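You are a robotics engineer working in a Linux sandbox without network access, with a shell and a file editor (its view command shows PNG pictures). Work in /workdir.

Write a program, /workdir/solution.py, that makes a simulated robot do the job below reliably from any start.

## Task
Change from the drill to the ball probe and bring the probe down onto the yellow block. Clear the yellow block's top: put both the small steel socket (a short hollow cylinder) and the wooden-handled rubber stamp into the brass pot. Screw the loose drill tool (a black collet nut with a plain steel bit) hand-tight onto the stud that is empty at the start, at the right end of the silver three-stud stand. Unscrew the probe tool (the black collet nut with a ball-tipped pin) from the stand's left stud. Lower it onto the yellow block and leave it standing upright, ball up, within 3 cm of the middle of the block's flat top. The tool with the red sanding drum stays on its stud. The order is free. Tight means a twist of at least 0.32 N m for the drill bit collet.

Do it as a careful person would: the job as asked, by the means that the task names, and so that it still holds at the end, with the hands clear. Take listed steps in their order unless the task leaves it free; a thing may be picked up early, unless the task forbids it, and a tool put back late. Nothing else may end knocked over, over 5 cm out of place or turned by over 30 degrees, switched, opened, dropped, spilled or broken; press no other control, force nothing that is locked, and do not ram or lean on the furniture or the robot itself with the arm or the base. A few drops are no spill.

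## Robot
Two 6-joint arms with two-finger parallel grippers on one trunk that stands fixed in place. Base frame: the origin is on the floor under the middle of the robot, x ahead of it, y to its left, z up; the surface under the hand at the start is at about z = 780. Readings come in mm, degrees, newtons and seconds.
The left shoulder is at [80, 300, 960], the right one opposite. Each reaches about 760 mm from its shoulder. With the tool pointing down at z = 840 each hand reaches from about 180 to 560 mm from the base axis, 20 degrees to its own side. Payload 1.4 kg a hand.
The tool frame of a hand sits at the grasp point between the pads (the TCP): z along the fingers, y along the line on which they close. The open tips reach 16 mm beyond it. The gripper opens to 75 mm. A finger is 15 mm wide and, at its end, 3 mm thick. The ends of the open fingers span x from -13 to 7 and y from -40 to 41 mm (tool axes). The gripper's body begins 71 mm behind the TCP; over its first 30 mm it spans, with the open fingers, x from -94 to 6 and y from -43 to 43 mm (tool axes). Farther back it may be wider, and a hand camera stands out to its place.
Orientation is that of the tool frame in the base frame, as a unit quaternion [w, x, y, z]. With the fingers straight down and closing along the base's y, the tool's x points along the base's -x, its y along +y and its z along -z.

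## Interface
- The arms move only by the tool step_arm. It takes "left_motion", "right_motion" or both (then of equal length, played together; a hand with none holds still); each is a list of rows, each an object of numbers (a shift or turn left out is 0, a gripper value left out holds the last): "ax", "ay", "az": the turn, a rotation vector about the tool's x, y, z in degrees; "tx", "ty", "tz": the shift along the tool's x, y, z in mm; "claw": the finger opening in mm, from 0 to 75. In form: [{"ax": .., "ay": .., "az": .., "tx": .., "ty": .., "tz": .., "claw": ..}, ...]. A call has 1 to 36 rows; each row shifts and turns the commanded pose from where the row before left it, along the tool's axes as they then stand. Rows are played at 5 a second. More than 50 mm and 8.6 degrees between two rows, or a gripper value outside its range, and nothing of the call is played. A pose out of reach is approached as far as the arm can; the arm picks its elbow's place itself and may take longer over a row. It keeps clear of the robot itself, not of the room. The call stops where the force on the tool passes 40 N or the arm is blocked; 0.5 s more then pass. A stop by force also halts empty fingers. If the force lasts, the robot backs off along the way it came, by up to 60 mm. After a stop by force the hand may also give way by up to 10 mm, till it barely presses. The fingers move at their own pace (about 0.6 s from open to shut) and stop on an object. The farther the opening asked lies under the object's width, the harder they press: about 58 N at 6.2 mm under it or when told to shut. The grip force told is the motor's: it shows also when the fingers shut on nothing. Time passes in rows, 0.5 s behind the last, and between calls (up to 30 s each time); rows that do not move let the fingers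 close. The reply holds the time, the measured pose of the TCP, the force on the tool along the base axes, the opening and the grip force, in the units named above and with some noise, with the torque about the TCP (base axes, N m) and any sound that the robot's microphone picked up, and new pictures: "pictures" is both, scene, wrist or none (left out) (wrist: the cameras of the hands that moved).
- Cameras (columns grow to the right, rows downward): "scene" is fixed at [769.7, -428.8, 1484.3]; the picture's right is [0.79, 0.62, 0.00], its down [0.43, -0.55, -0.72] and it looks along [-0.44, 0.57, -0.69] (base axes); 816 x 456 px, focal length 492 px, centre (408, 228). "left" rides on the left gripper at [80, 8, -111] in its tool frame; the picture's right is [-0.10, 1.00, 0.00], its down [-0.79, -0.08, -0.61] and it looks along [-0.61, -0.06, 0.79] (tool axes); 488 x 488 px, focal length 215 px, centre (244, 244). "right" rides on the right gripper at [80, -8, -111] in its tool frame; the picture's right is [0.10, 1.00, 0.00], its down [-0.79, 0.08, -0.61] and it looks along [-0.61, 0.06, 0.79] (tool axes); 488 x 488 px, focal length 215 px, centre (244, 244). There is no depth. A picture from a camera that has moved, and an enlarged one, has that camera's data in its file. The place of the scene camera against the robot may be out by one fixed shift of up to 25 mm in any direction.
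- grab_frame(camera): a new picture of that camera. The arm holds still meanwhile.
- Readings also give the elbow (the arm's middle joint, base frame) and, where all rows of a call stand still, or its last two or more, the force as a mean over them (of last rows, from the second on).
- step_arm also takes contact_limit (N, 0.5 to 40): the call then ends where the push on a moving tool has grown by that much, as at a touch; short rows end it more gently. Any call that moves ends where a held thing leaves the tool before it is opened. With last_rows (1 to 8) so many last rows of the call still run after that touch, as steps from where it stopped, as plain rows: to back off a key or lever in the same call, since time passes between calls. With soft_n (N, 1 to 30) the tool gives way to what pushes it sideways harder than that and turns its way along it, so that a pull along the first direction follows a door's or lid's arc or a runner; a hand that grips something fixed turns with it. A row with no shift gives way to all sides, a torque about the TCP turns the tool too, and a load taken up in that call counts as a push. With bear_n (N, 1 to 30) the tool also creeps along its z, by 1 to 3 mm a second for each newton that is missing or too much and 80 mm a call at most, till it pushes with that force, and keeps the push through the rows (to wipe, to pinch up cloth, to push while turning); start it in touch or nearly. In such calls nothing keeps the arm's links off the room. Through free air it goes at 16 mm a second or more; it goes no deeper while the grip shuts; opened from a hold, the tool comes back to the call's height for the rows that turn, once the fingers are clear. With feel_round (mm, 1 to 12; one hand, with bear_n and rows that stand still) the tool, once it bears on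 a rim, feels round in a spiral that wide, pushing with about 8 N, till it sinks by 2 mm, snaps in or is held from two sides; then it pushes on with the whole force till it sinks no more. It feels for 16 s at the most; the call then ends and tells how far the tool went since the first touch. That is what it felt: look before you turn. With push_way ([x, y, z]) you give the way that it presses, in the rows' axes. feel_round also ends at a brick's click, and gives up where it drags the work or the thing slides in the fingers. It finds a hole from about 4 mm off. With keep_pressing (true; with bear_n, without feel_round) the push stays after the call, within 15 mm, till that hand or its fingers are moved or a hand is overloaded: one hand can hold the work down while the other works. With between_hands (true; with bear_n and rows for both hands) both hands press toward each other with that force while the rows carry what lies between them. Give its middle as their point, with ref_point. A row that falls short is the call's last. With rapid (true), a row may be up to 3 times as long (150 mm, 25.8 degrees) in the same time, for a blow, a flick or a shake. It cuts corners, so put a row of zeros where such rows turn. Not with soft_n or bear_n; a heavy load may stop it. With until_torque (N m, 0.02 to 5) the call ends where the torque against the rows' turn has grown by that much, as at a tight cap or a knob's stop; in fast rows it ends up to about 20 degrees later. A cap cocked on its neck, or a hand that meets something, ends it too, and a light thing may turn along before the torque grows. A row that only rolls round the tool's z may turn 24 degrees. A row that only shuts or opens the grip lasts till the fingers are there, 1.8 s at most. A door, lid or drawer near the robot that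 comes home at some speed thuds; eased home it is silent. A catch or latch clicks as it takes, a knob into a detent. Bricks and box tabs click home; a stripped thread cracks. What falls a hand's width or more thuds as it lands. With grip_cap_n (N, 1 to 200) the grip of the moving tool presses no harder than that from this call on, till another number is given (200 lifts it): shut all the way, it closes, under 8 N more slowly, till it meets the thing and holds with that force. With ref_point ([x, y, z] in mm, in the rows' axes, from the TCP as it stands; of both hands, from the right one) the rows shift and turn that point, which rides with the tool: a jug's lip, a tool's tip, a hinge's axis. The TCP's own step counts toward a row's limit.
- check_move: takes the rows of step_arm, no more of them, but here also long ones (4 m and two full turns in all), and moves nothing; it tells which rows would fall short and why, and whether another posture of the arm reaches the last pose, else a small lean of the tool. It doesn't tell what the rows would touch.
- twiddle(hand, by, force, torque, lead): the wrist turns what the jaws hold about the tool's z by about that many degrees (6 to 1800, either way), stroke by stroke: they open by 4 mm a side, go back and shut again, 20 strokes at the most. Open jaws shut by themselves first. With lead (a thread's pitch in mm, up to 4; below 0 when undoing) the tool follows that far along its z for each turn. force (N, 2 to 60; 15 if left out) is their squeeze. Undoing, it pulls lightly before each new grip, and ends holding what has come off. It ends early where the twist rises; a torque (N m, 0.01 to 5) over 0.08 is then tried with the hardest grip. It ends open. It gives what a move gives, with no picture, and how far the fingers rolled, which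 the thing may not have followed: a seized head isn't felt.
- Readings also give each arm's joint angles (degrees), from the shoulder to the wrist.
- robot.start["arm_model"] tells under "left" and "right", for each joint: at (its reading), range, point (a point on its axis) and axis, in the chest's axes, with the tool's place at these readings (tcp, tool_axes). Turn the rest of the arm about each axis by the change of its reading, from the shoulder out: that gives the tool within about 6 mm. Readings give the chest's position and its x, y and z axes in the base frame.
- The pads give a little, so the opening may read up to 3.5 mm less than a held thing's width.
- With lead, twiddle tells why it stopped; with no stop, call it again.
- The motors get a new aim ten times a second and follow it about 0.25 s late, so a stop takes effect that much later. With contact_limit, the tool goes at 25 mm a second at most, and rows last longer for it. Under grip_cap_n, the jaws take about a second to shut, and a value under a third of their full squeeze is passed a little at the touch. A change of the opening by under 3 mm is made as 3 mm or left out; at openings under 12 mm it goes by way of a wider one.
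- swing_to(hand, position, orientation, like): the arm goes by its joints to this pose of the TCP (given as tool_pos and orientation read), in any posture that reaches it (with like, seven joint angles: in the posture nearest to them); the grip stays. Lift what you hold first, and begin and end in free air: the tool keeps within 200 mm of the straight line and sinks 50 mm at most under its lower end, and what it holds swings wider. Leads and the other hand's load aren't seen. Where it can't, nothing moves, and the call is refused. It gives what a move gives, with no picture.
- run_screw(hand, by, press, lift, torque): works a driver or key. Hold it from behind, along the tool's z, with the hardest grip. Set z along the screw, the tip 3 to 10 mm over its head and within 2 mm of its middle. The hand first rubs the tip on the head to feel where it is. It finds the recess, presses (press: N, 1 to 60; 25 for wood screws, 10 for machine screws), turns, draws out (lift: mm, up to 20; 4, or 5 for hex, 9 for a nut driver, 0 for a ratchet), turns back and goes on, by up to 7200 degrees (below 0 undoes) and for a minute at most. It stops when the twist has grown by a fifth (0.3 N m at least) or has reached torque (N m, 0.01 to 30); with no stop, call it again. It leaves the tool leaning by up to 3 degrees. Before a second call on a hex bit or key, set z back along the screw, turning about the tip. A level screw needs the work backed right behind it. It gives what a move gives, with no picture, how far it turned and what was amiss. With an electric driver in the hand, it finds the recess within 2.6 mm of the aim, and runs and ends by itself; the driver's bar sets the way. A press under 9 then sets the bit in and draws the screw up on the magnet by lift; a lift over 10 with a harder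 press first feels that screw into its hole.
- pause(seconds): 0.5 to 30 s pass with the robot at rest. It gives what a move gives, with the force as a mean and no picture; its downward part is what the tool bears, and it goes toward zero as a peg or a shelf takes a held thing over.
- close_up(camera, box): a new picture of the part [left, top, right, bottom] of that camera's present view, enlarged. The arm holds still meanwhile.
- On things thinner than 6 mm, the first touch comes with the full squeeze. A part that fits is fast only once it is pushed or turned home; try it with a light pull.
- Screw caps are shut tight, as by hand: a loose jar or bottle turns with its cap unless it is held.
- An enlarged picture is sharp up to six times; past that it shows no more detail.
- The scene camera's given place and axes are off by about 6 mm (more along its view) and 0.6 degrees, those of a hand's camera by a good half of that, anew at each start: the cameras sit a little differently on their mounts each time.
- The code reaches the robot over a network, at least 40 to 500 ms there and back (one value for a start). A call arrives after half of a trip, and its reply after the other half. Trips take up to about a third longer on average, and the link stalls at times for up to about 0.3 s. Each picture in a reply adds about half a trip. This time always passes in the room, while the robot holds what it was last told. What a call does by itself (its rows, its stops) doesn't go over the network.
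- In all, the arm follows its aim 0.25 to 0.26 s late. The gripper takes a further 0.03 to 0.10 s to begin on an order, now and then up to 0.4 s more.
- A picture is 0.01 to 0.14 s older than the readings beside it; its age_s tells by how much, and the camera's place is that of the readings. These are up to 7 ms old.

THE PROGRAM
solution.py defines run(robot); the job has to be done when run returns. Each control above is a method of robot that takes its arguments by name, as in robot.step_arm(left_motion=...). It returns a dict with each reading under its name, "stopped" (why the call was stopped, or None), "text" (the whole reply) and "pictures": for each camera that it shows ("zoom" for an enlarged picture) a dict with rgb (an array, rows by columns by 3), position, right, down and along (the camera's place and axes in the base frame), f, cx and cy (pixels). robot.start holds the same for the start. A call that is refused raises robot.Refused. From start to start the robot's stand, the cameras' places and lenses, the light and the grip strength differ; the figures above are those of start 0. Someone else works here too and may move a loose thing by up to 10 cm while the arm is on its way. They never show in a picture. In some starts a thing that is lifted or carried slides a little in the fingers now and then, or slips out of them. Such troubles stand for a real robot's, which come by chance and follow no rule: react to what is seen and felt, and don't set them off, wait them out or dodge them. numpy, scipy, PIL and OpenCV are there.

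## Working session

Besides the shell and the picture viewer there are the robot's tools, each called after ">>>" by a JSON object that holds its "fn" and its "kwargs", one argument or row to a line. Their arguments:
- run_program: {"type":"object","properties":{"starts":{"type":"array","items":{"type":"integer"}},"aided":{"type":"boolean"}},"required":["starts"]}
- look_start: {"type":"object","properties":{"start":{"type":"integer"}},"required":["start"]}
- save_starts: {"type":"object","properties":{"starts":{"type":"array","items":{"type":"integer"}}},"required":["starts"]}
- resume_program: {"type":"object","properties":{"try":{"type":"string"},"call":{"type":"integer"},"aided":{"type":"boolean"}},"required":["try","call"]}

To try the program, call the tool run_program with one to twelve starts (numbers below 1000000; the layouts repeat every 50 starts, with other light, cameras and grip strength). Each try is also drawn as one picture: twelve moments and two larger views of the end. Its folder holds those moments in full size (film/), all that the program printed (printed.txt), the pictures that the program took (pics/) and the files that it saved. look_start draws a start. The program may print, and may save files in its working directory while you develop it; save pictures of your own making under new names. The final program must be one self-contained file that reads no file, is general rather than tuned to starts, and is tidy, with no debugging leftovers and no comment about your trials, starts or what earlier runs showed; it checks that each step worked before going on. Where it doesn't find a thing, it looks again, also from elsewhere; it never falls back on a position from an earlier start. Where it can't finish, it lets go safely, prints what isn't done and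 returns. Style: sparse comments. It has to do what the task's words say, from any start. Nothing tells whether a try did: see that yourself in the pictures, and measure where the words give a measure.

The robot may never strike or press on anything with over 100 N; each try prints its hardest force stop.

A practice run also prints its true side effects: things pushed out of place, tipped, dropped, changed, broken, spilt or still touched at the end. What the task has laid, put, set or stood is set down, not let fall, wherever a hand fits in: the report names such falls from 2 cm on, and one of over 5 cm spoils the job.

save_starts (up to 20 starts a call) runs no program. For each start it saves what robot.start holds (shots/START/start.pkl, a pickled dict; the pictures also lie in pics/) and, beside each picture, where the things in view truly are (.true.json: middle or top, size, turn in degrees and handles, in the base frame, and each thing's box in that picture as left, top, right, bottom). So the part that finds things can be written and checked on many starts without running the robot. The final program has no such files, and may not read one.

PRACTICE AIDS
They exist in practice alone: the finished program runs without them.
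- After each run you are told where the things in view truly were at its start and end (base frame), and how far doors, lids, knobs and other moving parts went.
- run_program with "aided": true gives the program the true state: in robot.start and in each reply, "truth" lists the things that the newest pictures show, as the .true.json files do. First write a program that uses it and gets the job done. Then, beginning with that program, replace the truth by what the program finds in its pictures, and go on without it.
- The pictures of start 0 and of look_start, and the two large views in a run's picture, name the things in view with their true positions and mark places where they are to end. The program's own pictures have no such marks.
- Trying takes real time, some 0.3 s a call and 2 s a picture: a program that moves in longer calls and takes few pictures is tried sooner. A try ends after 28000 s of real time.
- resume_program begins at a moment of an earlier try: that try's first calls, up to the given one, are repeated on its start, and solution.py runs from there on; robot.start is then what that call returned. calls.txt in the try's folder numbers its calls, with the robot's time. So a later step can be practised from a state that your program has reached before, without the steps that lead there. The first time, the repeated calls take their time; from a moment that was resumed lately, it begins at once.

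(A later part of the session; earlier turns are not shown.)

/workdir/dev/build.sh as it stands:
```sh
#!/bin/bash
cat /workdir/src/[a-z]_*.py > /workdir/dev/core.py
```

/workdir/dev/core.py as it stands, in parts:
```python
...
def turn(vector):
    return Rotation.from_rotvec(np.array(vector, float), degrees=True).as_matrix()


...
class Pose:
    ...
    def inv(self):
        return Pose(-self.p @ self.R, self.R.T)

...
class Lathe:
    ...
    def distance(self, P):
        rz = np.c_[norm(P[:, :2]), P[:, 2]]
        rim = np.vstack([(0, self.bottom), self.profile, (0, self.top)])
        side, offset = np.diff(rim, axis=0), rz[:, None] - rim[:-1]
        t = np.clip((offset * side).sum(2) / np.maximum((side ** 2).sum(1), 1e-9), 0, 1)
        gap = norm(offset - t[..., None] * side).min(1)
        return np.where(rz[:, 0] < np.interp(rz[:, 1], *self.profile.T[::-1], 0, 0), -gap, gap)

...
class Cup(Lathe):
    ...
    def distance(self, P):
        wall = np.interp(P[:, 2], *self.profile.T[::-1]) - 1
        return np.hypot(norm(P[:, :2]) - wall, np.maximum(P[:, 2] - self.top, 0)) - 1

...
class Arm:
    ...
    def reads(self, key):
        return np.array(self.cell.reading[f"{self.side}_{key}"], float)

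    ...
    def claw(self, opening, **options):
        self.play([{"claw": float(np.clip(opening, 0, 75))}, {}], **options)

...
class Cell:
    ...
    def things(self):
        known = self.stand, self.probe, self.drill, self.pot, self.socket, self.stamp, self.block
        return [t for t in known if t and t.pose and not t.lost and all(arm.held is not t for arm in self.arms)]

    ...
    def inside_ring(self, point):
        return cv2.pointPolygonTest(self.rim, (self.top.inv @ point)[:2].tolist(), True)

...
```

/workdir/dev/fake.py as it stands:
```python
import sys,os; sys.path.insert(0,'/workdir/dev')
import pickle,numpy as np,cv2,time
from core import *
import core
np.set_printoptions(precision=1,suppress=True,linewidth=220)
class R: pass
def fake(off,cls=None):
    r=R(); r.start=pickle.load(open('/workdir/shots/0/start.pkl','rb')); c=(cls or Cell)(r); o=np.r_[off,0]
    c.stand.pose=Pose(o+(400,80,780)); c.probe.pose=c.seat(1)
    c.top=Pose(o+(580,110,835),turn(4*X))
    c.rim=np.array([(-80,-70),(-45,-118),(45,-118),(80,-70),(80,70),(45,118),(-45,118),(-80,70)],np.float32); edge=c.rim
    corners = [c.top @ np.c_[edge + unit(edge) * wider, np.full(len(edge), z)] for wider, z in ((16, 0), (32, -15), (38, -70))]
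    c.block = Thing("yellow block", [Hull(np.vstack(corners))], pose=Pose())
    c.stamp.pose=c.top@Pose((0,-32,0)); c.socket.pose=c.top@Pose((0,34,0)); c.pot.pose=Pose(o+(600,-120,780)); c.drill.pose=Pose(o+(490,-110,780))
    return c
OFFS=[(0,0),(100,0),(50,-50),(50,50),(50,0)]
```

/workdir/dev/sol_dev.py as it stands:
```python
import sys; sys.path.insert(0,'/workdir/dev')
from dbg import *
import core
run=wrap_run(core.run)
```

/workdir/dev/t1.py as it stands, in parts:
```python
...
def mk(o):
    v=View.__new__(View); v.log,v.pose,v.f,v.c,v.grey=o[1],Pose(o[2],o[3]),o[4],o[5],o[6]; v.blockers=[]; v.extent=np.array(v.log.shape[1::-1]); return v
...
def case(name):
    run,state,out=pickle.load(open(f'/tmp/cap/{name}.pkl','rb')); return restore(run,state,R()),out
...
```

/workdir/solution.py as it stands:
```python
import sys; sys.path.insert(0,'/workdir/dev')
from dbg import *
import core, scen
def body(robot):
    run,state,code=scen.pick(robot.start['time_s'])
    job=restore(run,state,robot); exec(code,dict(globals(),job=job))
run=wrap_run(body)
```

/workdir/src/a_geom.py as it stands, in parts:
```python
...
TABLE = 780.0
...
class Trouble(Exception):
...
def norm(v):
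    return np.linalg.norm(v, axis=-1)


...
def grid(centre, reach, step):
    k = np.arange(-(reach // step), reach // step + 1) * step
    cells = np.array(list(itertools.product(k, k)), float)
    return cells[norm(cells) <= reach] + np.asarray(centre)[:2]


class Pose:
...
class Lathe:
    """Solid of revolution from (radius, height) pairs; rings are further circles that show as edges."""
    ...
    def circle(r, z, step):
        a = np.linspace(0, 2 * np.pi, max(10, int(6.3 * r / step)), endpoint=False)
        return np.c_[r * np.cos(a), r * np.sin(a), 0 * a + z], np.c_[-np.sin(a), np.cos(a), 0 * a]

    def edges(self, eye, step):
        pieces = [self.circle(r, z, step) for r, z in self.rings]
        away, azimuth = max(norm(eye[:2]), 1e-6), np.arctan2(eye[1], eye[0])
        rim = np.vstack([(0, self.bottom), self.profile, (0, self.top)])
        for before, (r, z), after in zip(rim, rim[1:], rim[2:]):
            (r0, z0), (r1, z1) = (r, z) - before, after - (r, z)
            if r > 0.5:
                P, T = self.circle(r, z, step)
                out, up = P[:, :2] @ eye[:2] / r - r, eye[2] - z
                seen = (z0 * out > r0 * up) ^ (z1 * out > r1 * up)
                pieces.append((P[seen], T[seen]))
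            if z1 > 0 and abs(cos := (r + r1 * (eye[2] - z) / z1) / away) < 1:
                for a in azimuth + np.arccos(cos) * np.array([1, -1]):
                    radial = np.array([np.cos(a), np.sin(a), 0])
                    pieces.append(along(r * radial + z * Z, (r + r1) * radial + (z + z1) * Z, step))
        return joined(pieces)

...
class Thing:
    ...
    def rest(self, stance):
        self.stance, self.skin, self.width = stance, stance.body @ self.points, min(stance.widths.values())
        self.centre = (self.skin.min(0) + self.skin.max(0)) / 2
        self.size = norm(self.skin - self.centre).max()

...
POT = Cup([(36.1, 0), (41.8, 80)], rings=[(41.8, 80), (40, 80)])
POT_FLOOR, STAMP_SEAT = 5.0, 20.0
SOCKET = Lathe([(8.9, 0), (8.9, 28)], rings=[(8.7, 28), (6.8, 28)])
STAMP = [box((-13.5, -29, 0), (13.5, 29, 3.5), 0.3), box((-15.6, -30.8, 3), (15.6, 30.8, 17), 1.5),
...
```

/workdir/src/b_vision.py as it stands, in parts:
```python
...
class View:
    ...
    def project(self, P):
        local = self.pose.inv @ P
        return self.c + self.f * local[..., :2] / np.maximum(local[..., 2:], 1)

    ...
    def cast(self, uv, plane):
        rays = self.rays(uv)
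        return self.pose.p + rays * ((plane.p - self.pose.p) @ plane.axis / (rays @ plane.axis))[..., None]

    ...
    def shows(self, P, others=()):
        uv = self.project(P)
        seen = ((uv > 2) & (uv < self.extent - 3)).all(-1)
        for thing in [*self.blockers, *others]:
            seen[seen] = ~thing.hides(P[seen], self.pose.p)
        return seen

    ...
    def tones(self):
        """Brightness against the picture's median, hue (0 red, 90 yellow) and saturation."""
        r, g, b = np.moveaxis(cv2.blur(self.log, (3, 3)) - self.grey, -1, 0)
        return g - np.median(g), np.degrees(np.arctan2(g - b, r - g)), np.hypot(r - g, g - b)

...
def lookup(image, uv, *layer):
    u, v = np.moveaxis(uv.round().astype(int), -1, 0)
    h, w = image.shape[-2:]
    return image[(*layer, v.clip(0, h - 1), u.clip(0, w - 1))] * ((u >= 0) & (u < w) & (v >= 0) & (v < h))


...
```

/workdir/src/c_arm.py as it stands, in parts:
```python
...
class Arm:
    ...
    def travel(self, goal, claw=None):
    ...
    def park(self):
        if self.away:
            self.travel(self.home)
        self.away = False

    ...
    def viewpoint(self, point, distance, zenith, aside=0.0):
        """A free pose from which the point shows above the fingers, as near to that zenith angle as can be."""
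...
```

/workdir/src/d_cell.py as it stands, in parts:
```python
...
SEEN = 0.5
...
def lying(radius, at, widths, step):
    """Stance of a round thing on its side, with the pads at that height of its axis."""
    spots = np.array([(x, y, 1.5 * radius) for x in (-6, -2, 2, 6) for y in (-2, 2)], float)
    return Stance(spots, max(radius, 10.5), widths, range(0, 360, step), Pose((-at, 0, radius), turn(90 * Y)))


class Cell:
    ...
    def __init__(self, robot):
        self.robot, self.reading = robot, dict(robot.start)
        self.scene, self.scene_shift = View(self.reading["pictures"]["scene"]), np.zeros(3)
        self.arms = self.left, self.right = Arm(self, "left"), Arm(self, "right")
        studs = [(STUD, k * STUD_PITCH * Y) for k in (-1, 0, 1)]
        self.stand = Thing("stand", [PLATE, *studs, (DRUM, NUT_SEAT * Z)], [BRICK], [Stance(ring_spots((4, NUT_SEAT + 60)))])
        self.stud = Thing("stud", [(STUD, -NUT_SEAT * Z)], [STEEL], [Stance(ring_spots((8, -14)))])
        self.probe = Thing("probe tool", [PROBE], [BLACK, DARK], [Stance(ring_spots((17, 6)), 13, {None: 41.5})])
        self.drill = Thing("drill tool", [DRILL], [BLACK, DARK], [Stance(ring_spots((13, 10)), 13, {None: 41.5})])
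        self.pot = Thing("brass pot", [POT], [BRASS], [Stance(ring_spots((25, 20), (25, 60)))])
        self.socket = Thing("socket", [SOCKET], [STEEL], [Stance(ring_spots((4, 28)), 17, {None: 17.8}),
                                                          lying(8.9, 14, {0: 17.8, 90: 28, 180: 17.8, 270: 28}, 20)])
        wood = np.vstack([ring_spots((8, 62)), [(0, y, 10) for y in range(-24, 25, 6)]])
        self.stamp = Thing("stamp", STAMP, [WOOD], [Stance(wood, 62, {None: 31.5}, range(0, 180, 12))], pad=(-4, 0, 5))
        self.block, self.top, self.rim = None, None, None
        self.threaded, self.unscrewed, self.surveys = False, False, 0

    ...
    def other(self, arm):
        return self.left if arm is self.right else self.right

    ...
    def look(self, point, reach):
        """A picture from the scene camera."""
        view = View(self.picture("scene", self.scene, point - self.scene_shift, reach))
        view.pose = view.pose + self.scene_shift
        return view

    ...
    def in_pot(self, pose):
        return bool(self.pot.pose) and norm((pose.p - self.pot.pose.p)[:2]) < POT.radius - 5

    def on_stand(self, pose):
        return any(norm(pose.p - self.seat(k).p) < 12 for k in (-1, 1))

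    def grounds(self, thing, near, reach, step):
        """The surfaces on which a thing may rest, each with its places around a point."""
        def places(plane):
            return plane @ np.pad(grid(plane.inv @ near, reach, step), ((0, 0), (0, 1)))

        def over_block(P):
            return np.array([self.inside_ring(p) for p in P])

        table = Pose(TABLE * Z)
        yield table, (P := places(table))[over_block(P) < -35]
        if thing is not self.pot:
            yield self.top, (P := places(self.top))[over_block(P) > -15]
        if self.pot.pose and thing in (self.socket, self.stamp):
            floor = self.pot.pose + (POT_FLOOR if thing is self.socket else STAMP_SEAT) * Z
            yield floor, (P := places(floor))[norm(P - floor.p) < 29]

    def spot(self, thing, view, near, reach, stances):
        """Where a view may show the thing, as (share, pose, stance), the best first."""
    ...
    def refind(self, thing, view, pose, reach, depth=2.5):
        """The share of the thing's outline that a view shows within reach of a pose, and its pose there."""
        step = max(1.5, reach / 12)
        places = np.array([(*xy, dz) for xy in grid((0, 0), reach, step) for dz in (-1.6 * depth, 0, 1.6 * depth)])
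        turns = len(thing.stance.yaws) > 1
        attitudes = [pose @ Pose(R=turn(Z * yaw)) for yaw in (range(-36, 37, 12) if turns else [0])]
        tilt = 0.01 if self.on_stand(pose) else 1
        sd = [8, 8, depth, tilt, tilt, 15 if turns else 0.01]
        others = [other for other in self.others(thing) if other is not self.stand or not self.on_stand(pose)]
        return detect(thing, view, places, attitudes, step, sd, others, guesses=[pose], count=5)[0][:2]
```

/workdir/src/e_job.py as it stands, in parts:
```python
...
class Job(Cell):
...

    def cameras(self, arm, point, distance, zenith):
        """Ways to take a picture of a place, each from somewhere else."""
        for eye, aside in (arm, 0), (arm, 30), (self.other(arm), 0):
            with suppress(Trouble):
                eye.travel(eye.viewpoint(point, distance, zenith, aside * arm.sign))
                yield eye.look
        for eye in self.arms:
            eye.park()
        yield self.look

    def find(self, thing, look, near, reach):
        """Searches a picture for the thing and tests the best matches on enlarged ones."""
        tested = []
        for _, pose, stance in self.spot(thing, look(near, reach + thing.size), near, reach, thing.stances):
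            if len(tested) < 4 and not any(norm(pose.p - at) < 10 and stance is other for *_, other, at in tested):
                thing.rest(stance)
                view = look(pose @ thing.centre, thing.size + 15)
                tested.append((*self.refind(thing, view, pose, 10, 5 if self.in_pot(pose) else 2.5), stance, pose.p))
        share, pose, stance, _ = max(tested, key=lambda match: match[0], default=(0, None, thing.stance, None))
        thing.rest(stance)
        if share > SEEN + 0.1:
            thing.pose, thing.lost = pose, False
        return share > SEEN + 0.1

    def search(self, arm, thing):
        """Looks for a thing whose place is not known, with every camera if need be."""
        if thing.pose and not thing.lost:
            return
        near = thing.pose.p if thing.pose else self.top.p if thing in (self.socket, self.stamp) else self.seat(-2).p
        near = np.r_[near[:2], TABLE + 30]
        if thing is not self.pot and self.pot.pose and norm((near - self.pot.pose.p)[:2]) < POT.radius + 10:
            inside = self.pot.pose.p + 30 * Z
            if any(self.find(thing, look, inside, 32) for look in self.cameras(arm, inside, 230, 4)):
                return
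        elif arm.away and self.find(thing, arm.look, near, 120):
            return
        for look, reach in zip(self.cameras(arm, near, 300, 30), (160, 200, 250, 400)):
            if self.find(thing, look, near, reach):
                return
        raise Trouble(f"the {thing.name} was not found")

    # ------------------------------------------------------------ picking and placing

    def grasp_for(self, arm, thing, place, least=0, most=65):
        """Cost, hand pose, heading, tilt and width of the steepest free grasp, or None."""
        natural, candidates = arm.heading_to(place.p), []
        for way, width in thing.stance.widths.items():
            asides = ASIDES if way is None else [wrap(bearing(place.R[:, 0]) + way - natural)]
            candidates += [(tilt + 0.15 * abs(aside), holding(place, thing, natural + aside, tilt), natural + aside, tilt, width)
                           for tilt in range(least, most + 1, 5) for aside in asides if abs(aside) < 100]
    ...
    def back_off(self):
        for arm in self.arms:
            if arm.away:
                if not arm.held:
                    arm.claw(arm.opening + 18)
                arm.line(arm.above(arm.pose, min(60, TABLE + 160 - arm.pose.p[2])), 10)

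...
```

```bash
cd /workdir; for n in "drill tool" "probe tool" "stamp" "brass pot"; do echo $n; grep -h -B1 "detect.* $n" runs/020_start*/log.txt runs/019_start*/log.txt | grep -A1 close_up | grep "detect" | awk '{print $(NF-1)}' | sort -n | head -14 | tr '\n' ' '; echo; done; cat dev/plan.py; cat dev/cover.py | head -50
```

```text
drill tool
0.71 0.72 0.74 0.79 0.80 0.80 0.81 0.82 0.82 0.82 0.82 0.82 0.83 0.83 
probe tool
0.61 0.64 0.77 0.79 0.80 0.80 0.80 0.83 0.85 0.85 0.85 0.86 0.86 0.86 
stamp
0.69 0.72 0.72 0.72 0.73 0.74 0.74 0.75 0.76 0.76 0.76 0.76 0.77 0.77 
brass pot
0.58 0.58 0.58 0.59 0.61 0.63 0.67 0.69 0.71 0.71 0.72 0.72 0.72 0.73 
from fake import *
for off in OFFS:
    c=fake(off,Job); print(off); L,Rr=c.left,c.right
    j3=lambda a,p:int(a.solve(p,3)[2])
    g=c.grasp_for(Rr,c.drill,c.drill.pose,20); Rr.held,Rr.grip=c.drill,g[1].inv@c.drill.pose
    h=c.sweep(Rr,c.drill,c.seat(-1)); print('  drill tilt',g[3],'J3',j3(Rr,g[1]),'sweep',int(h[-1]-h[0])); Rr.held=None; c.drill.pose=c.seat(-1)
    def pick(arm,thing,least=0,most=60):
        g=c.grasp_for(arm,thing,thing.pose,least,most); arm.held,arm.grip=thing,g[1].inv@thing.pose; print('  pick',thing.name,arm.side,'tilt',g[3],'J3',j3(arm,g[1]),(least,most))
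    def sd(arm,place): arm.held.pose=place; arm.held=None; print('  set',place.p-np.r_[off,0],'inside %.0f'%c.inside_ring(place.p))
    c.pick,c.set_down=pick,sd
    for thing in c.socket,c.stamp:
        arm,pot=Rr,c.pot; t=time.time()
        c.fetch(thing); c.reading['right_grip_width']=thing.width-1.5
        r=(c.stamp_release if thing is c.stamp else c.socket_release)(arm)
        print('  release tilt %.0f low %.0f lean %.0f'%(angle(r.axis,-Z),(r@arm.grip@thing.skin)[:,2].min()-787,angle((r@arm.grip).axis,Z)),'J3',j3(arm,r),'%.1fs'%(time.time()-t)); arm.held=None; thing.pose=None
    g=c.grasp_for(L,c.probe,c.top,20); L.grip=holding(Pose(),c.probe,0,g[3]).inv; h=c.sweep(L,c.probe,c.seat(1)); print('  probe tilt',g[3],'J3',j3(L,g[1]),'sweep',int(h[-1]-h[0]))
from fake import *
for off,st in (OFFS[1],0),(OFFS[3],0),(OFFS[2],1),(OFFS[2],0):
  c=fake(off,Job); print(off,st); c.stamp.lost=not st
  for x in range(75,-1,-25):
    row=''
    for y in range(110,-111,-22):
        place=c.top@Pose((x,y,0)); 
        if c.inside_ring(place.p)<0 or st and c.stamp.distance(place@c.socket.skin)<3: row+='  .  '; continue
        c.socket.pose=place; s=''
        for a in c.arms:
            g=c.grasp_for(a,c.socket,place); s+=f'{g[3]:2d}' if g else '--'
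        row+=s+' '
    print(f'{x:4d}',row,flush=True)
```

```bash
cd /workdir; python - <<'EOF'
import re
def sub(f,a,b):
    s=open(f).read(); assert s.count(a)==1,(f,a,s.count(a)); open(f,'w').write(s.replace(a,b))
G,V,A,C,J=('src/'+n for n in('a_geom.py','b_vision.py','c_arm.py','d_cell.py','e_job.py'))
sub(G,"pieces = [self.circle(r, z, step) for r, z in self.rings]","pieces = [self.circle(r, z, step) for r, z in self.rings if eye[2] - z > 0.25 * norm(eye)]")
sub(G,"SOCKET = Lathe([(8.9, 0), (8.9, 28)], rings=[(8.7, 28), (6.8, 28)])","SOCKET = Lathe([(8.7, 0), (9.2, 0.6), (9.2, 27.3), (8.6, 28)], rings=[(8.6, 28), (6.9, 28)])")
sub(C,"lying(8.9, 14,","lying(9.2, 14,")
sub(C,'''        tilt = 0.01 if self.on_stand(pose) else 1
''','''        tilt = 0.01 if self.on_stand(pose) else 6 if thing is self.stamp and self.in_pot(pose) else 1
''')
sub(C,'''        if self.pot.pose and thing in (self.socket, self.stamp):
            floor = self.pot.pose + (POT_FLOOR if thing is self.socket else STAMP_SEAT) * Z
            yield floor, (P := places(floor))[norm(P - floor.p) < 29]
''','''        if thing is self.stamp and self.pot.pose:
            seat = self.pot.pose + STAMP_SEAT * Z
            yield seat, (P := places(seat))[norm(P - seat.p) < 18]
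''')
s=open(J).read()
a=s.index("    def cameras(self"); b=s.index("    # ------------------------------------------------------------ picking and placing")
s=s[:a]+'''    def cameras(self, arm, point, distance, zenith):
        """Ways to take a picture of a place, each from somewhere else."""
        for eye in self.arms:
            eye.park()
        yield self.look
        for eye, aside in (arm, 0), (arm, 30), (self.other(arm), 0):
            with suppress(Trouble):
                eye.travel(eye.viewpoint(point, distance, zenith, aside * arm.sign))
                yield eye.look

    def find(self, thing, look, near, reach):
        """Searches a picture for the thing and tests the best matches on enlarged ones."""
        tested, best = [], (0.75 if thing is self.socket else 0.62, None, thing.stance)
        for _, guess, stance in self.spot(thing, look(near, reach + thing.size), near, reach, thing.stances):
            if len(tested) < 5 and best[0] < 0.85 and not any(norm(guess.p - at) < 10 and stance is other for at, other in tested):
                tested.append((guess.p, stance))
                thing.rest(stance)
                view = look(guess @ thing.centre, thing.size + 15)
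                share, pose = self.refind(thing, view, guess, 10, 4)
                if share > best[0]:
                    best = share, Pose(view.cast(view.project(pose.p), guess), pose.R), stance
        thing.rest(best[2])
        if best[1]:
            thing.pose, thing.lost = best[1], False
        return bool(best[1])

    def steel_in_pot(self, look):
        """Whether a picture shows bare steel against the brass inside the pot."""
        view = look(self.pot.pose @ self.pot.centre, self.pot.size + 20)
        share, pot = self.refind(self.pot, view, self.pot.pose, 20)
        if share <= SEEN:
            return False
        mouth = pot @ np.insert(grid((0, 0), POT.radius - 7, 1), 2, POT.top, axis=1)
        saturation = lookup(view.tones()[2], view.project(mouth))
        return (view.shows(mouth) & (saturation < 0.42 * np.median(saturation))).sum() > 25

    def search(self, arm, thing):
        """Looks for a thing whose place is not known, with every camera if need be."""
        if thing.pose and not thing.lost:
            return
        near = thing.pose.p if thing.pose else self.top.p if thing in (self.socket, self.stamp) else self.seat(-2).p
        near = np.r_[near[:2], TABLE + 30]
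        sunk = thing is self.socket and self.in_pot(Pose(near))
        if not (sunk and any(map(self.steel_in_pot, self.cameras(arm, near, 230, 4)))):
            if norm(arm.pose.p - near) < 200 and self.find(thing, arm.look, near, 120):
                return
            if any(self.find(thing, look, near, reach) for look, reach in zip(self.cameras(arm, near, 300, 30), (160, 160, 220, 300))):
                return
        if not sunk:
            raise Trouble(f"the {thing.name} was not found")
        # It left the fingers over the mouth and lies nowhere around; no camera sees all of the pot's floor.
        thing.pose, thing.lost = self.pot.pose + POT_FLOOR * Z, False

'''+s[b:]
open(J,'w').write(s)
EOF
dev/build.sh; cd dev; cat fake.py; cat > t3.py <<'EOF'
from t1 import *
job,out=case('021_start15')
for o in [o for o in out if o[0]=='spot'][:4]:
    v=mk(o); print('steel',job.steel_in_pot(lambda *a:v))
for name in '021_start15','022_start12':
    job,out=case(name); s=job.socket
    for o in out:
        if o[0]=='refind':
            s.rest(s.stances[0 if o[7] else 1]); r=job.refind(s,mk(o),Pose(o[9],o[10]),10,4); print(name,o[9],'%.2f -> %.2f'%(o[8],r[0]),r[1].p)
EOF
python t3.py
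```

```text
import sys,os; sys.path.insert(0,'/workdir/dev')
import pickle,numpy as np,cv2,time
from core import *
import core
np.set_printoptions(precision=1,suppress=True,linewidth=220)
class R: pass
def fake(off,cls=None):
    r=R(); r.start=pickle.load(open('/workdir/shots/0/start.pkl','rb')); c=(cls or Cell)(r); o=np.r_[off,0]
    c.stand.pose=Pose(o+(400,80,780)); c.probe.pose=c.seat(1)
    c.top=Pose(o+(580,110,835),turn(4*X))
    c.rim=np.array([(-80,-70),(-45,-118),(45,-118),(80,-70),(80,70),(45,118),(-45,118),(-80,70)],np.float32); edge=c.rim
    corners = [c.top @ np.c_[edge + unit(edge) * wider, np.full(len(edge), z)] for wider, z in ((16, 0), (32, -15), (38, -70))]
    c.block = Thing("yellow block", [Hull(np.vstack(corners))], pose=Pose())
    c.stamp.pose=c.top@Pose((0,-32,0)); c.socket.pose=c.top@Pose((0,34,0)); c.pot.pose=Pose(o+(600,-120,780)); c.drill.pose=Pose(o+(490,-110,780))
    return c
OFFS=[(0,0),(100,0),(50,-50),(50,50),(50,0)]
steel False
steel False
steel False
steel True
021_start15 [608.8 -45.3 784.1] 0.36 -> 0.23 [598.2 -47.4 791.9]
021_start15 [ 653.9 -169.   785.6] 0.45 -> 0.43 [ 652.9 -168.3  793.8]
021_start15 [616.1  48.  833.6] 0.40 -> 0.52 [612.8  44.9 835.6]
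021_start15 [567.1  -0.9 831.6] 0.27 -> 0.30 [570.8   2.7 838.5]
021_start15 [555.5 -54.3 780.3] 0.63 -> 0.29 [551.3 -55.  786.9]
021_start15 [546.1 -57.3 775.8] 0.62 -> 0.32 [553.9 -54.7 781.8]
021_start15 [ 615.4 -187.7  784.9] 0.63 -> 0.64 [ 621.4 -190.7  779. ]
021_start15 [529.9  -7.7 823.4] 0.44 -> 0.35 [520.3  -8.2 816.3]
022_start12 [641.6 -14.9 831.9] 0.29 -> 0.33 [641.9 -11.8 831.4]
022_start12 [565.2 -54.2 817.8] 0.73 -> 0.83 [570.6 -50.2 814.1]
```

```bash
cd /workdir; python - <<'EOF'
def sub(f,a,b):
    s=open(f).read(); assert s.count(a)==1,(f,a,s.count(a)); open(f,'w').write(s.replace(a,b))
sub('src/e_job.py','''                if not arm.held:
                    arm.claw(arm.opening + 18)''','''                if not arm.held and arm.reads("grasp_force") > 10:
                    arm.claw(arm.opening + 16)''')
EOF
dev/build.sh; cd dev; cat > cover2.py <<'EOF'
from fake import *
off=OFFS[int(sys.argv[1])]
c=fake(off,Job); print(off); c.drill.pose=c.seat(-1); s=c.socket; s.rest(s.stances[1])
for x in range(680,459,-36):
    row=''
    for y in range(200,-201,-40):
        p=np.r_[x+off[0],y+off[1],830]; d=c.inside_ring(p)
        place=c.top@Pose((*(c.top.inv@p)[:2],0)) if d>-8 else Pose((*p[:2],780))
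        if -45<d<=-8 or any(t.distance(place@s.skin)<2 for t in c.things() if t not in(s,c.block)) or c.in_pot(place): row+='  .   '; continue
        t=''
        for yaw in 0,30,60:
            s.pose=place@Pose(R=turn(Z*yaw))
            t+='R' if c.grasp_for(c.right,s,s.pose,0,55) else 'l' if c.grasp_for(c.left,s,s.pose,20) else '-'
        row+=(' [' if d>-8 else '  ')+t+' '
    print(f'{x:4d}',row,flush=True)
EOF
time (for k in 0 1 2 3; do echo $k; done | xargs -P2 -n1 sh -c 'python cover2.py $0 > /tmp/cov$0.txt'); cat /tmp/cov[0-3].txt
```

```text
(0, 0)
 680   .     .     .     .     .     .     ---   ---   ---   ---   -R- 
 644  [lll  [lll  [-l-  [---  [---   .     .     ---   .     ---   -RR 
 608  [lll  [lll  [---   .     .    [RR-   .     .     .     .     -RR 
 572  [lll  [lll  [ll-   .     .    [RRR   .     .     .     .     RRR 
 536  [lll  [llR  [llR  [llR  [llR  [-RR   .     RRR   RRR   RRR   RRR 
 500   .    [RlR  [Rll  [RlR  [RRR   .     -RR   RRR   RRR   RRR   RRR 
 464   .     .     .     .     .     -R-   RRR   RRR   RRR   RRR   RRR 
(100, 0)
 680   .     .     .     .     .     .     ---   ---   ---   ---   --- 
 644  [---  [---  [---  [---  [---   .     .     ---   .     ---   --- 
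 608  [l-l  [l-l  [---   .     .    [---   .     .     .     .     -R- 
 572  [-ll  [-ll  [---   .     .    [-R-   .     .     .     .     RR- 
 536  [-ll  [-ll  [-l-  [-lR  [--R  [-RR   .     RR-   RRR   RRR   RRR 
 500   .    [lll  [lll  [ll-  [R-R   .     -RR   RRR   RRR   RRR   RRR 
 464   .     .     .     .     .     ---   R-R   RRR   RRR   RRR   RRR 
(50, -50)
 680   .     .     .     .     .     .     ---   ---   ---   ---   --- 
 644  [lll  [---  [---  [---  [---   .     .     ---   .     ---   -R- 
 608  [lll  [lll  [---   .     .    [RR-   .     .     .     .     -RR 
 572  [lll  [lll  [-l-   .     .    [-RR   .     .     .     .     RRR 
 536  [lll  [lll  [-lR  [-lR  [-lR  [-RR   .     RR-   RRR   RRR   RRR 
 500   .    [RlR  [Rll  [RlR  [RRR   .     -RR   RRR   RRR   RRR   RRR 
 464   .     .     .     .     .     -R-   RRR   RRR   RRR   RRR   RRR 
(50, 50)
 680   .     .     .     .     .     .     ---   ---   ---   ---   --- 
 644  [l-l  [l-l  [---  [---  [---   .     .     ---   .     ---   -R- 
 608  [lll  [lll  [---   .     .    [lR-   .     .     .     .     -RR 
 572  [lll  [lll  [-l-   .     .    [-RR   .     .     .     .     RRR 
 536  [lll  [lll  [-ll  [-lR  [-lR  [-RR   .     RR-   RRR   RRR   RRR 
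 500   .    [lll  [lll  [llR  [RRR   .     -RR   RRR   RRR   RRR   RRR 
 464   .     .     .     .     .     -l-   R-R   RRR   RRR   RRR   RRR 
real	0m38.112s
user	1m11.884s
sys	0m0.116s
```

```bash
cd /workdir; cp dev/sol_dev.py solution.py; cp dev/core.py dev/core_024.py
```

```text
(no output)
```

>>> {"fn": "run_program", "kwargs": {
  "starts": [3,11,12,15,20,21,22,23,24,25,26,27]
}}

```text
start 3: the program ran to its end; ended at 652 s after 431 calls; force stops 0; side effects: none; picture: runs/024_start3/film.png
truly, at the start (base frame, mm): socket middle [630.0, 194.0, 852.0], turned -90.0 degrees; brass oil pot middle [650.0, -70.0, 820.0], turned -90.0 degrees; rubber stamp middle [630.0, 128.0, 872.0], turned -90.0 degrees; right collet stud middle [450.0, 45.0, 809.0], turned -90.0 degrees; left collet stud middle [450.0, 215.0, 809.0], turned -90.0 degrees; ball probe collet middle [450.0, 215.0, 853.0], turned -90.0 degrees; yellow block top top [630.0, 160.0, 835.0], turned 0.0 degrees; sanding drum collet middle [450.0, 130.0, 853.0], turned -90.0 degrees; sanding block middle [430.0, 530.0, 795.0], turned -80.0 degrees; small yellow block middle [628.0, 160.0, 813.0], turned 0.0 degrees; drill bit collet middle [540.0, -60.0, 817.0], turned -90.0 degrees; sponge middle [430.0, 680.0, 796.0]; index card middle [560.0, 690.0, 781.0], turned -95.0 degrees
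truly, at the end (base frame, mm): socket middle [678.0, -59.0, 798.0], turned -127.0 degrees; brass oil pot middle [656.0, -68.0, 820.0], turned -88.0 degrees; rubber stamp middle [643.0, -73.0, 841.0], turned -134.0 degrees; right collet stud middle [450.0, 45.0, 809.0], turned -90.0 degrees; left collet stud middle [450.0, 215.0, 809.0], turned -90.0 degrees; ball probe collet middle [633.0, 160.0, 873.0], turned -18.0 degrees; yellow block top top [630.0, 160.0, 835.0], turned 0.0 degrees; sanding block middle [430.0, 530.0, 795.0], turned -80.0 degrees; sanding drum collet middle [450.0, 130.0, 853.0], turned -90.0 degrees; drill bit collet middle [450.0, 45.0, 853.0], turned -21.0 degrees; sponge middle [430.0, 680.0, 796.0]; small yellow block middle [628.0, 160.0, 813.0], turned 0.0 degrees

start 11: the program ran to its end; ended at 744 s after 448 calls; force stops 0; side effects: none; picture: runs/024_start11/film.png
truly, at the start (base frame, mm): socket middle [680.0, 144.0, 852.0], turned -90.0 degrees; brass oil pot middle [700.0, -120.0, 820.0], turned -90.0 degrees; rubber stamp middle [680.0, 78.0, 872.0], turned -90.0 degrees; right collet stud middle [500.0, -5.0, 809.0], turned -90.0 degrees; left collet stud middle [500.0, 165.0, 809.0], turned -90.0 degrees; ball probe collet middle [500.0, 165.0, 853.0], turned -90.0 degrees; yellow block top top [680.0, 110.0, 835.0], turned 0.0 degrees; sanding block middle [480.0, 480.0, 795.0], turned -80.0 degrees; sanding drum collet middle [500.0, 80.0, 853.0], turned -90.0 degrees; drill bit collet middle [590.0, -110.0, 817.0], turned -90.0 degrees; small yellow block middle [678.0, 110.0, 813.0], turned 0.0 degrees; sponge middle [480.0, 630.0, 796.0]; index card middle [610.0, 640.0, 781.0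], turned -95.0 degrees
truly, at the end (base frame, mm): socket middle [726.0, -113.0, 798.0], turned -123.0 degrees; brass oil pot middle [702.0, -120.0, 820.0], turned -88.0 degrees; rubber stamp middle [690.0, -125.0, 841.0], turned -135.0 degrees; right collet stud middle [500.0, -5.0, 809.0], turned -90.0 degrees; left collet stud middle [500.0, 165.0, 809.0], turned -90.0 degrees; ball probe collet middle [685.0, 111.0, 873.0], turned -29.0 degrees; yellow block top top [680.0, 110.0, 835.0], turned 0.0 degrees; sanding drum collet middle [500.0, 80.0, 853.0], turned -90.0 degrees; drill bit collet middle [500.0, -5.0, 853.0], turned -9.0 degrees

start 12: the program ran to its end; ended at 788 s after 433 calls; force stops 0; side effects: none; picture: runs/024_start12/film.png
truly, at the start (base frame, mm): socket middle [630.0, 94.0, 852.0], turned -90.0 degrees; brass oil pot middle [650.0, -170.0, 820.0], turned -90.0 degrees; rubber stamp middle [630.0, 28.0, 872.0], turned -90.0 degrees; right collet stud middle [450.0, -55.0, 809.0], turned -90.0 degrees; left collet stud middle [450.0, 115.0, 809.0], turned -90.0 degrees; ball probe collet middle [450.0, 115.0, 853.0], turned -90.0 degrees; yellow block top top [630.0, 60.0, 835.0], turned 0.0 degrees; sanding block middle [430.0, 430.0, 795.0], turned -80.0 degrees; drill bit collet middle [540.0, -160.0, 817.0], turned -90.0 degrees; sanding drum collet middle [450.0, 30.0, 853.0], turned -90.0 degrees; sponge middle [430.0, 580.0, 796.0]; small yellow block middle [628.0, 60.0, 813.0], turned 0.0 degrees; index card middle [560.0, 590.0, 781.0], turned -95.0 degrees
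truly, at the end (base frame, mm): socket middle [647.0, -156.0, 793.0], turned -149.0 degrees; brass oil pot middle [655.0, -169.0, 820.0], turned -90.0 degrees; rubber stamp middle [653.0, -170.0, 845.0], turned -107.0 degrees; right collet stud middle [450.0, -55.0, 809.0], turned -90.0 degrees; left collet stud middle [450.0, 115.0, 809.0], turned -90.0 degrees; ball probe collet middle [636.0, 58.0, 873.0], turned -41.0 degrees; yellow block top top [630.0, 60.0, 835.0], turned 0.0 degrees; drill bit collet middle [450.0, -55.0, 853.0], turned -19.0 degrees; sanding drum collet middle [450.0, 30.0, 853.0], turned -90.0 degrees

start 15: the program ran to its end; ended at 632 s after 378 calls; force stops 0; side effects: none; picture: runs/024_start15/film.png
truly, at the start (base frame, mm): socket middle [580.0, 144.0, 852.0], turned -90.0 degrees; brass oil pot middle [600.0, -120.0, 820.0], turned -90.0 degrees; rubber stamp middle [580.0, 78.0, 872.0], turned -90.0 degrees; right collet stud middle [400.0, -5.0, 809.0], turned -90.0 degrees; left collet stud middle [400.0, 165.0, 809.0], turned -90.0 degrees; ball probe collet middle [400.0, 165.0, 853.0], turned -90.0 degrees; yellow block top top [580.0, 110.0, 835.0], turned 0.0 degrees; sanding block middle [380.0, 480.0, 795.0], turned -80.0 degrees; sanding drum collet middle [400.0, 80.0, 853.0], turned -90.0 degrees; drill bit collet middle [490.0, -110.0, 817.0], turned -90.0 degrees; small yellow block middle [578.0, 110.0, 813.0], turned 0.0 degrees; sponge middle [380.0, 630.0, 796.0]; index card middle [510.0, 640.0, 781.0], turned -95.0 degrees; molded cover middle [680.0, 570.0, 797.0], turned -86.0 degrees; scrap tin middle [800.0, 350.0, 818.0], turned -90.0 degrees
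truly, at the end (base frame, mm): socket middle [619.0, -116.0, 798.0], turned -101.0 degrees; brass oil pot middle [604.0, -120.0, 820.0], turned -89.0 degrees; rubber stamp middle [590.0, -123.0, 846.0], turned -112.0 degrees; right collet stud middle [400.0, -5.0, 809.0], turned -90.0 degrees; left collet stud middle [400.0, 165.0, 809.0], turned -90.0 degrees; ball probe collet middle [582.0, 109.0, 873.0], turned -18.0 degrees; yellow block top top [580.0, 110.0, 835.0], turned 0.0 degrees; sanding block middle [380.0, 480.0, 795.0], turned -80.0 degrees; sanding drum collet middle [400.0, 80.0, 853.0], turned -90.0 degrees; sponge middle [380.0, 630.0, 796.0]; drill bit collet middle [400.0, -5.0, 853.0], turned -15.0 degrees; small yellow block middle [578.0, 110.0, 813.0], turned 0.0 degrees

start 20: the program ran to its end; ended at 518 s after 324 calls; force stops 0; side effects: none; picture: runs/024_start20/film.png
truly, at the start (base frame, mm): socket middle [580.0, 144.0, 852.0], turned -90.0 degrees; brass oil pot middle [600.0, -120.0, 820.0], turned -90.0 degrees; rubber stamp middle [580.0, 78.0, 872.0], turned -90.0 degrees; right collet stud middle [400.0, -5.0, 809.0], turned -90.0 degrees; left collet stud middle [400.0, 165.0, 809.0], turned -90.0 degrees; ball probe collet middle [400.0, 165.0, 853.0], turned -90.0 degrees; yellow block top top [580.0, 110.0, 835.0], turned 0.0 degrees; sanding block middle [380.0, 480.0, 795.0], turned -80.0 degrees; sanding drum collet middle [400.0, 80.0, 853.0], turned -90.0 degrees; drill bit collet middle [490.0, -110.0, 817.0], turned -90.0 degrees; small yellow block middle [578.0, 110.0, 813.0], turned 0.0 degrees; index card middle [510.0, 640.0, 781.0], turned -95.0 degrees; molded cover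 middle [680.0, 570.0, 797.0], turned -86.0 degrees; scrap tin middle [800.0, 350.0, 818.0], turned -90.0 degrees
truly, at the end (base frame, mm): socket middle [602.0, -118.0, 798.0], turned -108.0 degrees; brass oil pot middle [604.0, -118.0, 820.0], turned -89.0 degrees; rubber stamp middle [605.0, -119.0, 851.0], turned -107.0 degrees; right collet stud middle [400.0, -5.0, 809.0], turned -90.0 degrees; left collet stud middle [400.0, 165.0, 809.0], turned -90.0 degrees; ball probe collet middle [578.0, 111.0, 873.0], turned -136.0 degrees; yellow block top top [580.0, 110.0, 835.0], turned 0.0 degrees; sanding block middle [380.0, 480.0, 795.0], turned -80.0 degrees; sanding drum collet middle [400.0, 80.0, 853.0], turned -90.0 degrees; drill bit collet middle [400.0, -5.0, 853.0], turned -14.0 degrees; small yellow block middle [578.0, 110.0, 813.0], turned 0.0 degrees

start 21: the program ran to its end; ended at 668 s after 406 calls; force stops 0; side effects: none; picture: runs/024_start21/film.png
truly, at the start (base frame, mm): socket middle [680.0, 144.0, 852.0], turned -90.0 degrees; brass oil pot middle [700.0, -120.0, 820.0], turned -90.0 degrees; rubber stamp middle [680.0, 78.0, 872.0], turned -90.0 degrees; right collet stud middle [500.0, -5.0, 809.0], turned -90.0 degrees; left collet stud middle [500.0, 165.0, 809.0], turned -90.0 degrees; ball probe collet middle [500.0, 165.0, 853.0], turned -90.0 degrees; yellow block top top [680.0, 110.0, 835.0], turned 0.0 degrees; sanding block middle [480.0, 480.0, 795.0], turned -80.0 degrees; sanding drum collet middle [500.0, 80.0, 853.0], turned -90.0 degrees; drill bit collet middle [590.0, -110.0, 817.0], turned -90.0 degrees; small yellow block middle [678.0, 110.0, 813.0], turned 0.0 degrees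; index card middle [610.0, 640.0, 781.0], turned -95.0 degrees
truly, at the end (base frame, mm): socket middle [727.0, -113.0, 798.0], turned -123.0 degrees; brass oil pot middle [703.0, -120.0, 820.0], turned -89.0 degrees; rubber stamp middle [691.0, -125.0, 841.0], turned -136.0 degrees; right collet stud middle [500.0, -5.0, 809.0], turned -90.0 degrees; left collet stud middle [500.0, 165.0, 809.0], turned -90.0 degrees; ball probe collet middle [690.0, 109.0, 873.0], turned -39.0 degrees; yellow block top top [680.0, 110.0, 835.0], turned 0.0 degrees; sanding drum collet middle [500.0, 80.0, 853.0], turned -90.0 degrees; drill bit collet middle [500.0, -5.0, 853.0], turned -10.0 degrees

start 22: the program ran to its end; ended at 558 s after 328 calls; force stops 0; side effects: none; picture: runs/024_start22/film.png
truly, at the start (base frame, mm): socket middle [630.0, 94.0, 852.0], turned -90.0 degrees; brass oil pot middle [650.0, -170.0, 820.0], turned -90.0 degrees; rubber stamp middle [630.0, 28.0, 872.0], turned -90.0 degrees; right collet stud middle [450.0, -55.0, 809.0], turned -90.0 degrees; left collet stud middle [450.0, 115.0, 809.0], turned -90.0 degrees; ball probe collet middle [450.0, 115.0, 853.0], turned -90.0 degrees; yellow block top top [630.0, 60.0, 835.0], turned 0.0 degrees; sanding block middle [430.0, 430.0, 795.0], turned -80.0 degrees; drill bit collet middle [540.0, -160.0, 817.0], turned -90.0 degrees; sanding drum collet middle [450.0, 30.0, 853.0], turned -90.0 degrees; sponge middle [430.0, 580.0, 796.0]; small yellow block middle [628.0, 60.0, 813.0], turned 0.0 degrees; index card middle [560.0, 590.0, 781.0], turned -95.0 degrees; molded cover middle [730.0, 520.0, 797.0], turned -86.0 degrees
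truly, at the end (base frame, mm): socket middle [672.0, -161.0, 798.0], turned -106.0 degrees; brass oil pot middle [660.0, -167.0, 820.0], turned -89.0 degrees; rubber stamp middle [647.0, -173.0, 846.0], turned -106.0 degrees; right collet stud middle [450.0, -55.0, 809.0], turned -90.0 degrees; left collet stud middle [450.0, 115.0, 809.0], turned -90.0 degrees; ball probe collet middle [632.0, 57.0, 873.0], turned -22.0 degrees; yellow block top top [630.0, 60.0, 835.0], turned 0.0 degrees; sanding block middle [430.0, 430.0, 795.0], turned -80.0 degrees; sponge middle [430.0, 580.0, 796.0]; drill bit collet middle [450.0, -55.0, 853.0], turned -3.0 degrees; sanding drum collet middle [450.0, 30.0, 853.0], turned -90.0 degrees; index card middle [560.0, 590.0, 781.0], turned -95.0 degrees

start 23: the program ran to its end; ended at 669 s after 425 calls; force stops 0; side effects: none; picture: runs/024_start23/film.png
truly, at the start (base frame, mm): socket middle [630.0, 194.0, 852.0], turned -90.0 degrees; brass oil pot middle [650.0, -70.0, 820.0], turned -90.0 degrees; rubber stamp middle [630.0, 128.0, 872.0], turned -90.0 degrees; right collet stud middle [450.0, 45.0, 809.0], turned -90.0 degrees; left collet stud middle [450.0, 215.0, 809.0], turned -90.0 degrees; ball probe collet middle [450.0, 215.0, 853.0], turned -90.0 degrees; yellow block top top [630.0, 160.0, 835.0], turned 0.0 degrees; sanding drum collet middle [450.0, 130.0, 853.0], turned -90.0 degrees; sanding block middle [430.0, 530.0, 795.0], turned -80.0 degrees; small yellow block middle [628.0, 160.0, 813.0], turned 0.0 degrees; drill bit collet middle [540.0, -60.0, 817.0], turned -90.0 degrees; sponge middle [430.0, 680.0, 796.0]; index card middle [560.0, 690.0, 781.0],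 turned -95.0 degrees
truly, at the end (base frame, mm): socket middle [681.0, -61.0, 798.0], turned -145.0 degrees; brass oil pot middle [659.0, -69.0, 820.0], turned -91.0 degrees; rubber stamp middle [652.0, -70.0, 847.0], turned -105.0 degrees; right collet stud middle [450.0, 45.0, 809.0], turned -90.0 degrees; left collet stud middle [450.0, 215.0, 809.0], turned -90.0 degrees; ball probe collet middle [633.0, 160.0, 873.0], turned -18.0 degrees; yellow block top top [630.0, 160.0, 835.0], turned 0.0 degrees; sanding block middle [430.0, 530.0, 795.0], turned -80.0 degrees; sanding drum collet middle [450.0, 130.0, 853.0], turned -90.0 degrees; sponge middle [430.0, 680.0, 796.0]; drill bit collet middle [450.0, 45.0, 853.0], turned -16.0 degrees; small yellow block middle [628.0, 160.0, 813.0], turned 0.0 degrees

start 24: the program ran to its end; ended at 701 s after 455 calls; force stops 0; side effects: none; picture: runs/024_start24/film.png
truly, at the start (base frame, mm): socket middle [630.0, 144.0, 852.0], turned -90.0 degrees; brass oil pot middle [650.0, -120.0, 820.0], turned -90.0 degrees; rubber stamp middle [630.0, 78.0, 872.0], turned -90.0 degrees; right collet stud middle [450.0, -5.0, 809.0], turned -90.0 degrees; left collet stud middle [450.0, 165.0, 809.0], turned -90.0 degrees; ball probe collet middle [450.0, 165.0, 853.0], turned -90.0 degrees; yellow block top top [630.0, 110.0, 835.0], turned 0.0 degrees; sanding block middle [430.0, 480.0, 795.0], turned -80.0 degrees; sanding drum collet middle [450.0, 80.0, 853.0], turned -90.0 degrees; drill bit collet middle [540.0, -110.0, 817.0], turned -90.0 degrees; small yellow block middle [628.0, 110.0, 813.0], turned 0.0 degrees; sponge middle [430.0, 630.0, 796.0]; index card middle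 [560.0, 640.0, 781.0], turned -95.0 degrees; molded cover middle [730.0, 570.0, 797.0], turned -86.0 degrees
truly, at the end (base frame, mm): socket middle [683.0, -112.0, 798.0], turned -134.0 degrees; brass oil pot middle [661.0, -119.0, 820.0], turned -91.0 degrees; rubber stamp middle [654.0, -120.0, 847.0], turned -106.0 degrees; right collet stud middle [450.0, -5.0, 809.0], turned -90.0 degrees; left collet stud middle [450.0, 165.0, 809.0], turned -90.0 degrees; ball probe collet middle [637.0, 109.0, 873.0], turned -22.0 degrees; yellow block top top [630.0, 110.0, 835.0], turned 0.0 degrees; sanding block middle [430.0, 480.0, 795.0], turned -80.0 degrees; sanding drum collet middle [450.0, 80.0, 853.0], turned -90.0 degrees; sponge middle [430.0, 630.0, 796.0]; drill bit collet middle [450.0, -5.0, 853.0], turned -17.0 degrees; index card middle [560.0, 640.0, 781.0], turned -95.0 degrees; small yellow block middle [628.0, 110.0, 813.0], turned 0.0 degrees

start 25: the program ran to its end; ended at 618 s after 355 calls; force stops 0; side effects: none; picture: runs/024_start25/film.png
truly, at the start (base frame, mm): socket middle [580.0, 144.0, 852.0], turned -90.0 degrees; brass oil pot middle [600.0, -120.0, 820.0], turned -90.0 degrees; rubber stamp middle [580.0, 78.0, 872.0], turned -90.0 degrees; right collet stud middle [400.0, -5.0, 809.0], turned -90.0 degrees; left collet stud middle [400.0, 165.0, 809.0], turned -90.0 degrees; ball probe collet middle [400.0, 165.0, 853.0], turned -90.0 degrees; yellow block top top [580.0, 110.0, 835.0], turned 0.0 degrees; sanding block middle [380.0, 480.0, 795.0], turned -80.0 degrees; sanding drum collet middle [400.0, 80.0, 853.0], turned -90.0 degrees; drill bit collet middle [490.0, -110.0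, 817.0], turned -90.0 degrees; small yellow block middle [578.0, 110.0, 813.0], turned 0.0 degrees; sponge middle [380.0, 630.0, 796.0]; index card middle [510.0, 640.0, 781.0], turned -95.0 degrees; molded cover middle [680.0, 570.0, 797.0], turned -86.0 degrees; scrap tin middle [800.0, 350.0, 818.0], turned -90.0 degrees
truly, at the end (base frame, mm): socket middle [622.0, -109.0, 798.0], turned -106.0 degrees; brass oil pot middle [607.0, -119.0, 820.0], turned -89.0 degrees; rubber stamp middle [595.0, -126.0, 844.0], turned -112.0 degrees; right collet stud middle [400.0, -5.0, 809.0], turned -90.0 degrees; left collet stud middle [400.0, 165.0, 809.0], turned -90.0 degrees; ball probe collet middle [579.0, 111.0, 873.0], turned -26.0 degrees; yellow block top top [580.0, 110.0, 835.0], turned 0.0 degrees; sanding block middle [380.0, 480.0, 795.0], turned -80.0 degrees; sanding drum collet middle [400.0, 80.0, 853.0], turned -90.0 degrees; sponge middle [380.0, 630.0, 796.0]; drill bit collet middle [400.0, -5.0, 853.0], turned -15.0 degrees; index card middle [510.0, 640.0, 781.0], turned -95.0 degrees; small yellow block middle [578.0, 110.0, 813.0], turned 0.0 degrees

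start 26: the program ran to its end; ended at 734 s after 461 calls; force stops 0; side effects: none; picture: runs/024_start26/film.png
truly, at the start (base frame, mm): socket middle [680.0, 144.0, 852.0], turned -90.0 degrees; brass oil pot middle [700.0, -120.0, 820.0], turned -90.0 degrees; rubber stamp middle [680.0, 78.0, 872.0], turned -90.0 degrees; right collet stud middle [500.0, -5.0, 809.0], turned -90.0 degrees; left collet stud middle [500.0, 165.0, 809.0], turned -90.0 degrees; ball probe collet middle [500.0, 165.0, 853.0], turned -90.0 degrees; yellow block top top [680.0, 110.0, 835.0], turned 0.0 degrees; sanding block middle [480.0, 480.0, 795.0], turned -80.0 degrees; sanding drum collet middle [500.0, 80.0, 853.0], turned -90.0 degrees; drill bit collet middle [590.0, -110.0, 817.0], turned -90.0 degrees; small yellow block middle [678.0, 110.0, 813.0], turned 0.0 degrees; sponge middle [480.0, 630.0, 796.0]; index card middle [610.0, 640.0, 781.0], turned -95.0 degrees
truly, at the end (base frame, mm): socket middle [733.0, -112.0, 798.0], turned -150.0 degrees; brass oil pot middle [710.0, -118.0, 820.0], turned -90.0 degrees; rubber stamp middle [696.0, -118.0, 842.0], turned -139.0 degrees; right collet stud middle [500.0, -5.0, 809.0], turned -90.0 degrees; left collet stud middle [500.0, 165.0, 809.0], turned -90.0 degrees; ball probe collet middle [693.0, 64.0, 869.0], turned 59.0 degrees; yellow block top top [680.0, 110.0, 835.0], turned 0.0 degrees; sanding block middle [480.0, 480.0, 795.0], turned -80.0 degrees; sanding drum collet middle [500.0, 80.0, 853.0], turned -90.0 degrees; sponge middle [480.0, 630.0, 796.0]; drill bit collet middle [500.0, -5.0, 853.0], turned -19.0 degrees
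Not done: stand the probe tool on the block (the probe tool is out of reach).

start 27: the program ran to its end; ended at 648 s after 392 calls; force stops 0; side effects: none; picture: runs/024_start27/film.png
truly, at the start (base frame, mm): socket middle [630.0, 94.0, 852.0], turned -90.0 degrees; brass oil pot middle [650.0, -170.0, 820.0], turned -90.0 degrees; rubber stamp middle [630.0, 28.0, 872.0], turned -90.0 degrees; right collet stud middle [450.0, -55.0, 809.0], turned -90.0 degrees; left collet stud middle [450.0, 115.0, 809.0], turned -90.0 degrees; ball probe collet middle [450.0, 115.0, 853.0], turned -90.0 degrees; yellow block top top [630.0, 60.0, 835.0], turned 0.0 degrees; sanding block middle [430.0, 430.0, 795.0], turned -80.0 degrees; drill bit collet middle [540.0, -160.0, 817.0], turned -90.0 degrees; sanding drum collet middle [450.0, 30.0, 853.0], turned -90.0 degrees; sponge middle [430.0, 580.0, 796.0]; small yellow block middle [628.0, 60.0, 813.0], turned 0.0 degrees; index card middle [560.0, 590.0, 781.0], turned -95.0 degrees; molded cover middle [730.0, 520.0, 797.0], turned -86.0 degrees
truly, at the end (base frame, mm): socket middle [681.0, -161.0, 798.0], turned -154.0 degrees; brass oil pot middle [660.0, -168.0, 820.0], turned -89.0 degrees; rubber stamp middle [646.0, -169.0, 843.0], turned -110.0 degrees; right collet stud middle [450.0, -55.0, 809.0], turned -90.0 degrees; left collet stud middle [450.0, 115.0, 809.0], turned -90.0 degrees; ball probe collet middle [636.0, 56.0, 873.0], turned -43.0 degrees; yellow block top top [630.0, 60.0, 835.0], turned 0.0 degrees; drill bit collet middle [450.0, -55.0, 853.0], turned -13.0 degrees; sanding drum collet middle [450.0, 30.0, 853.0], turned -90.0 degrees
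```

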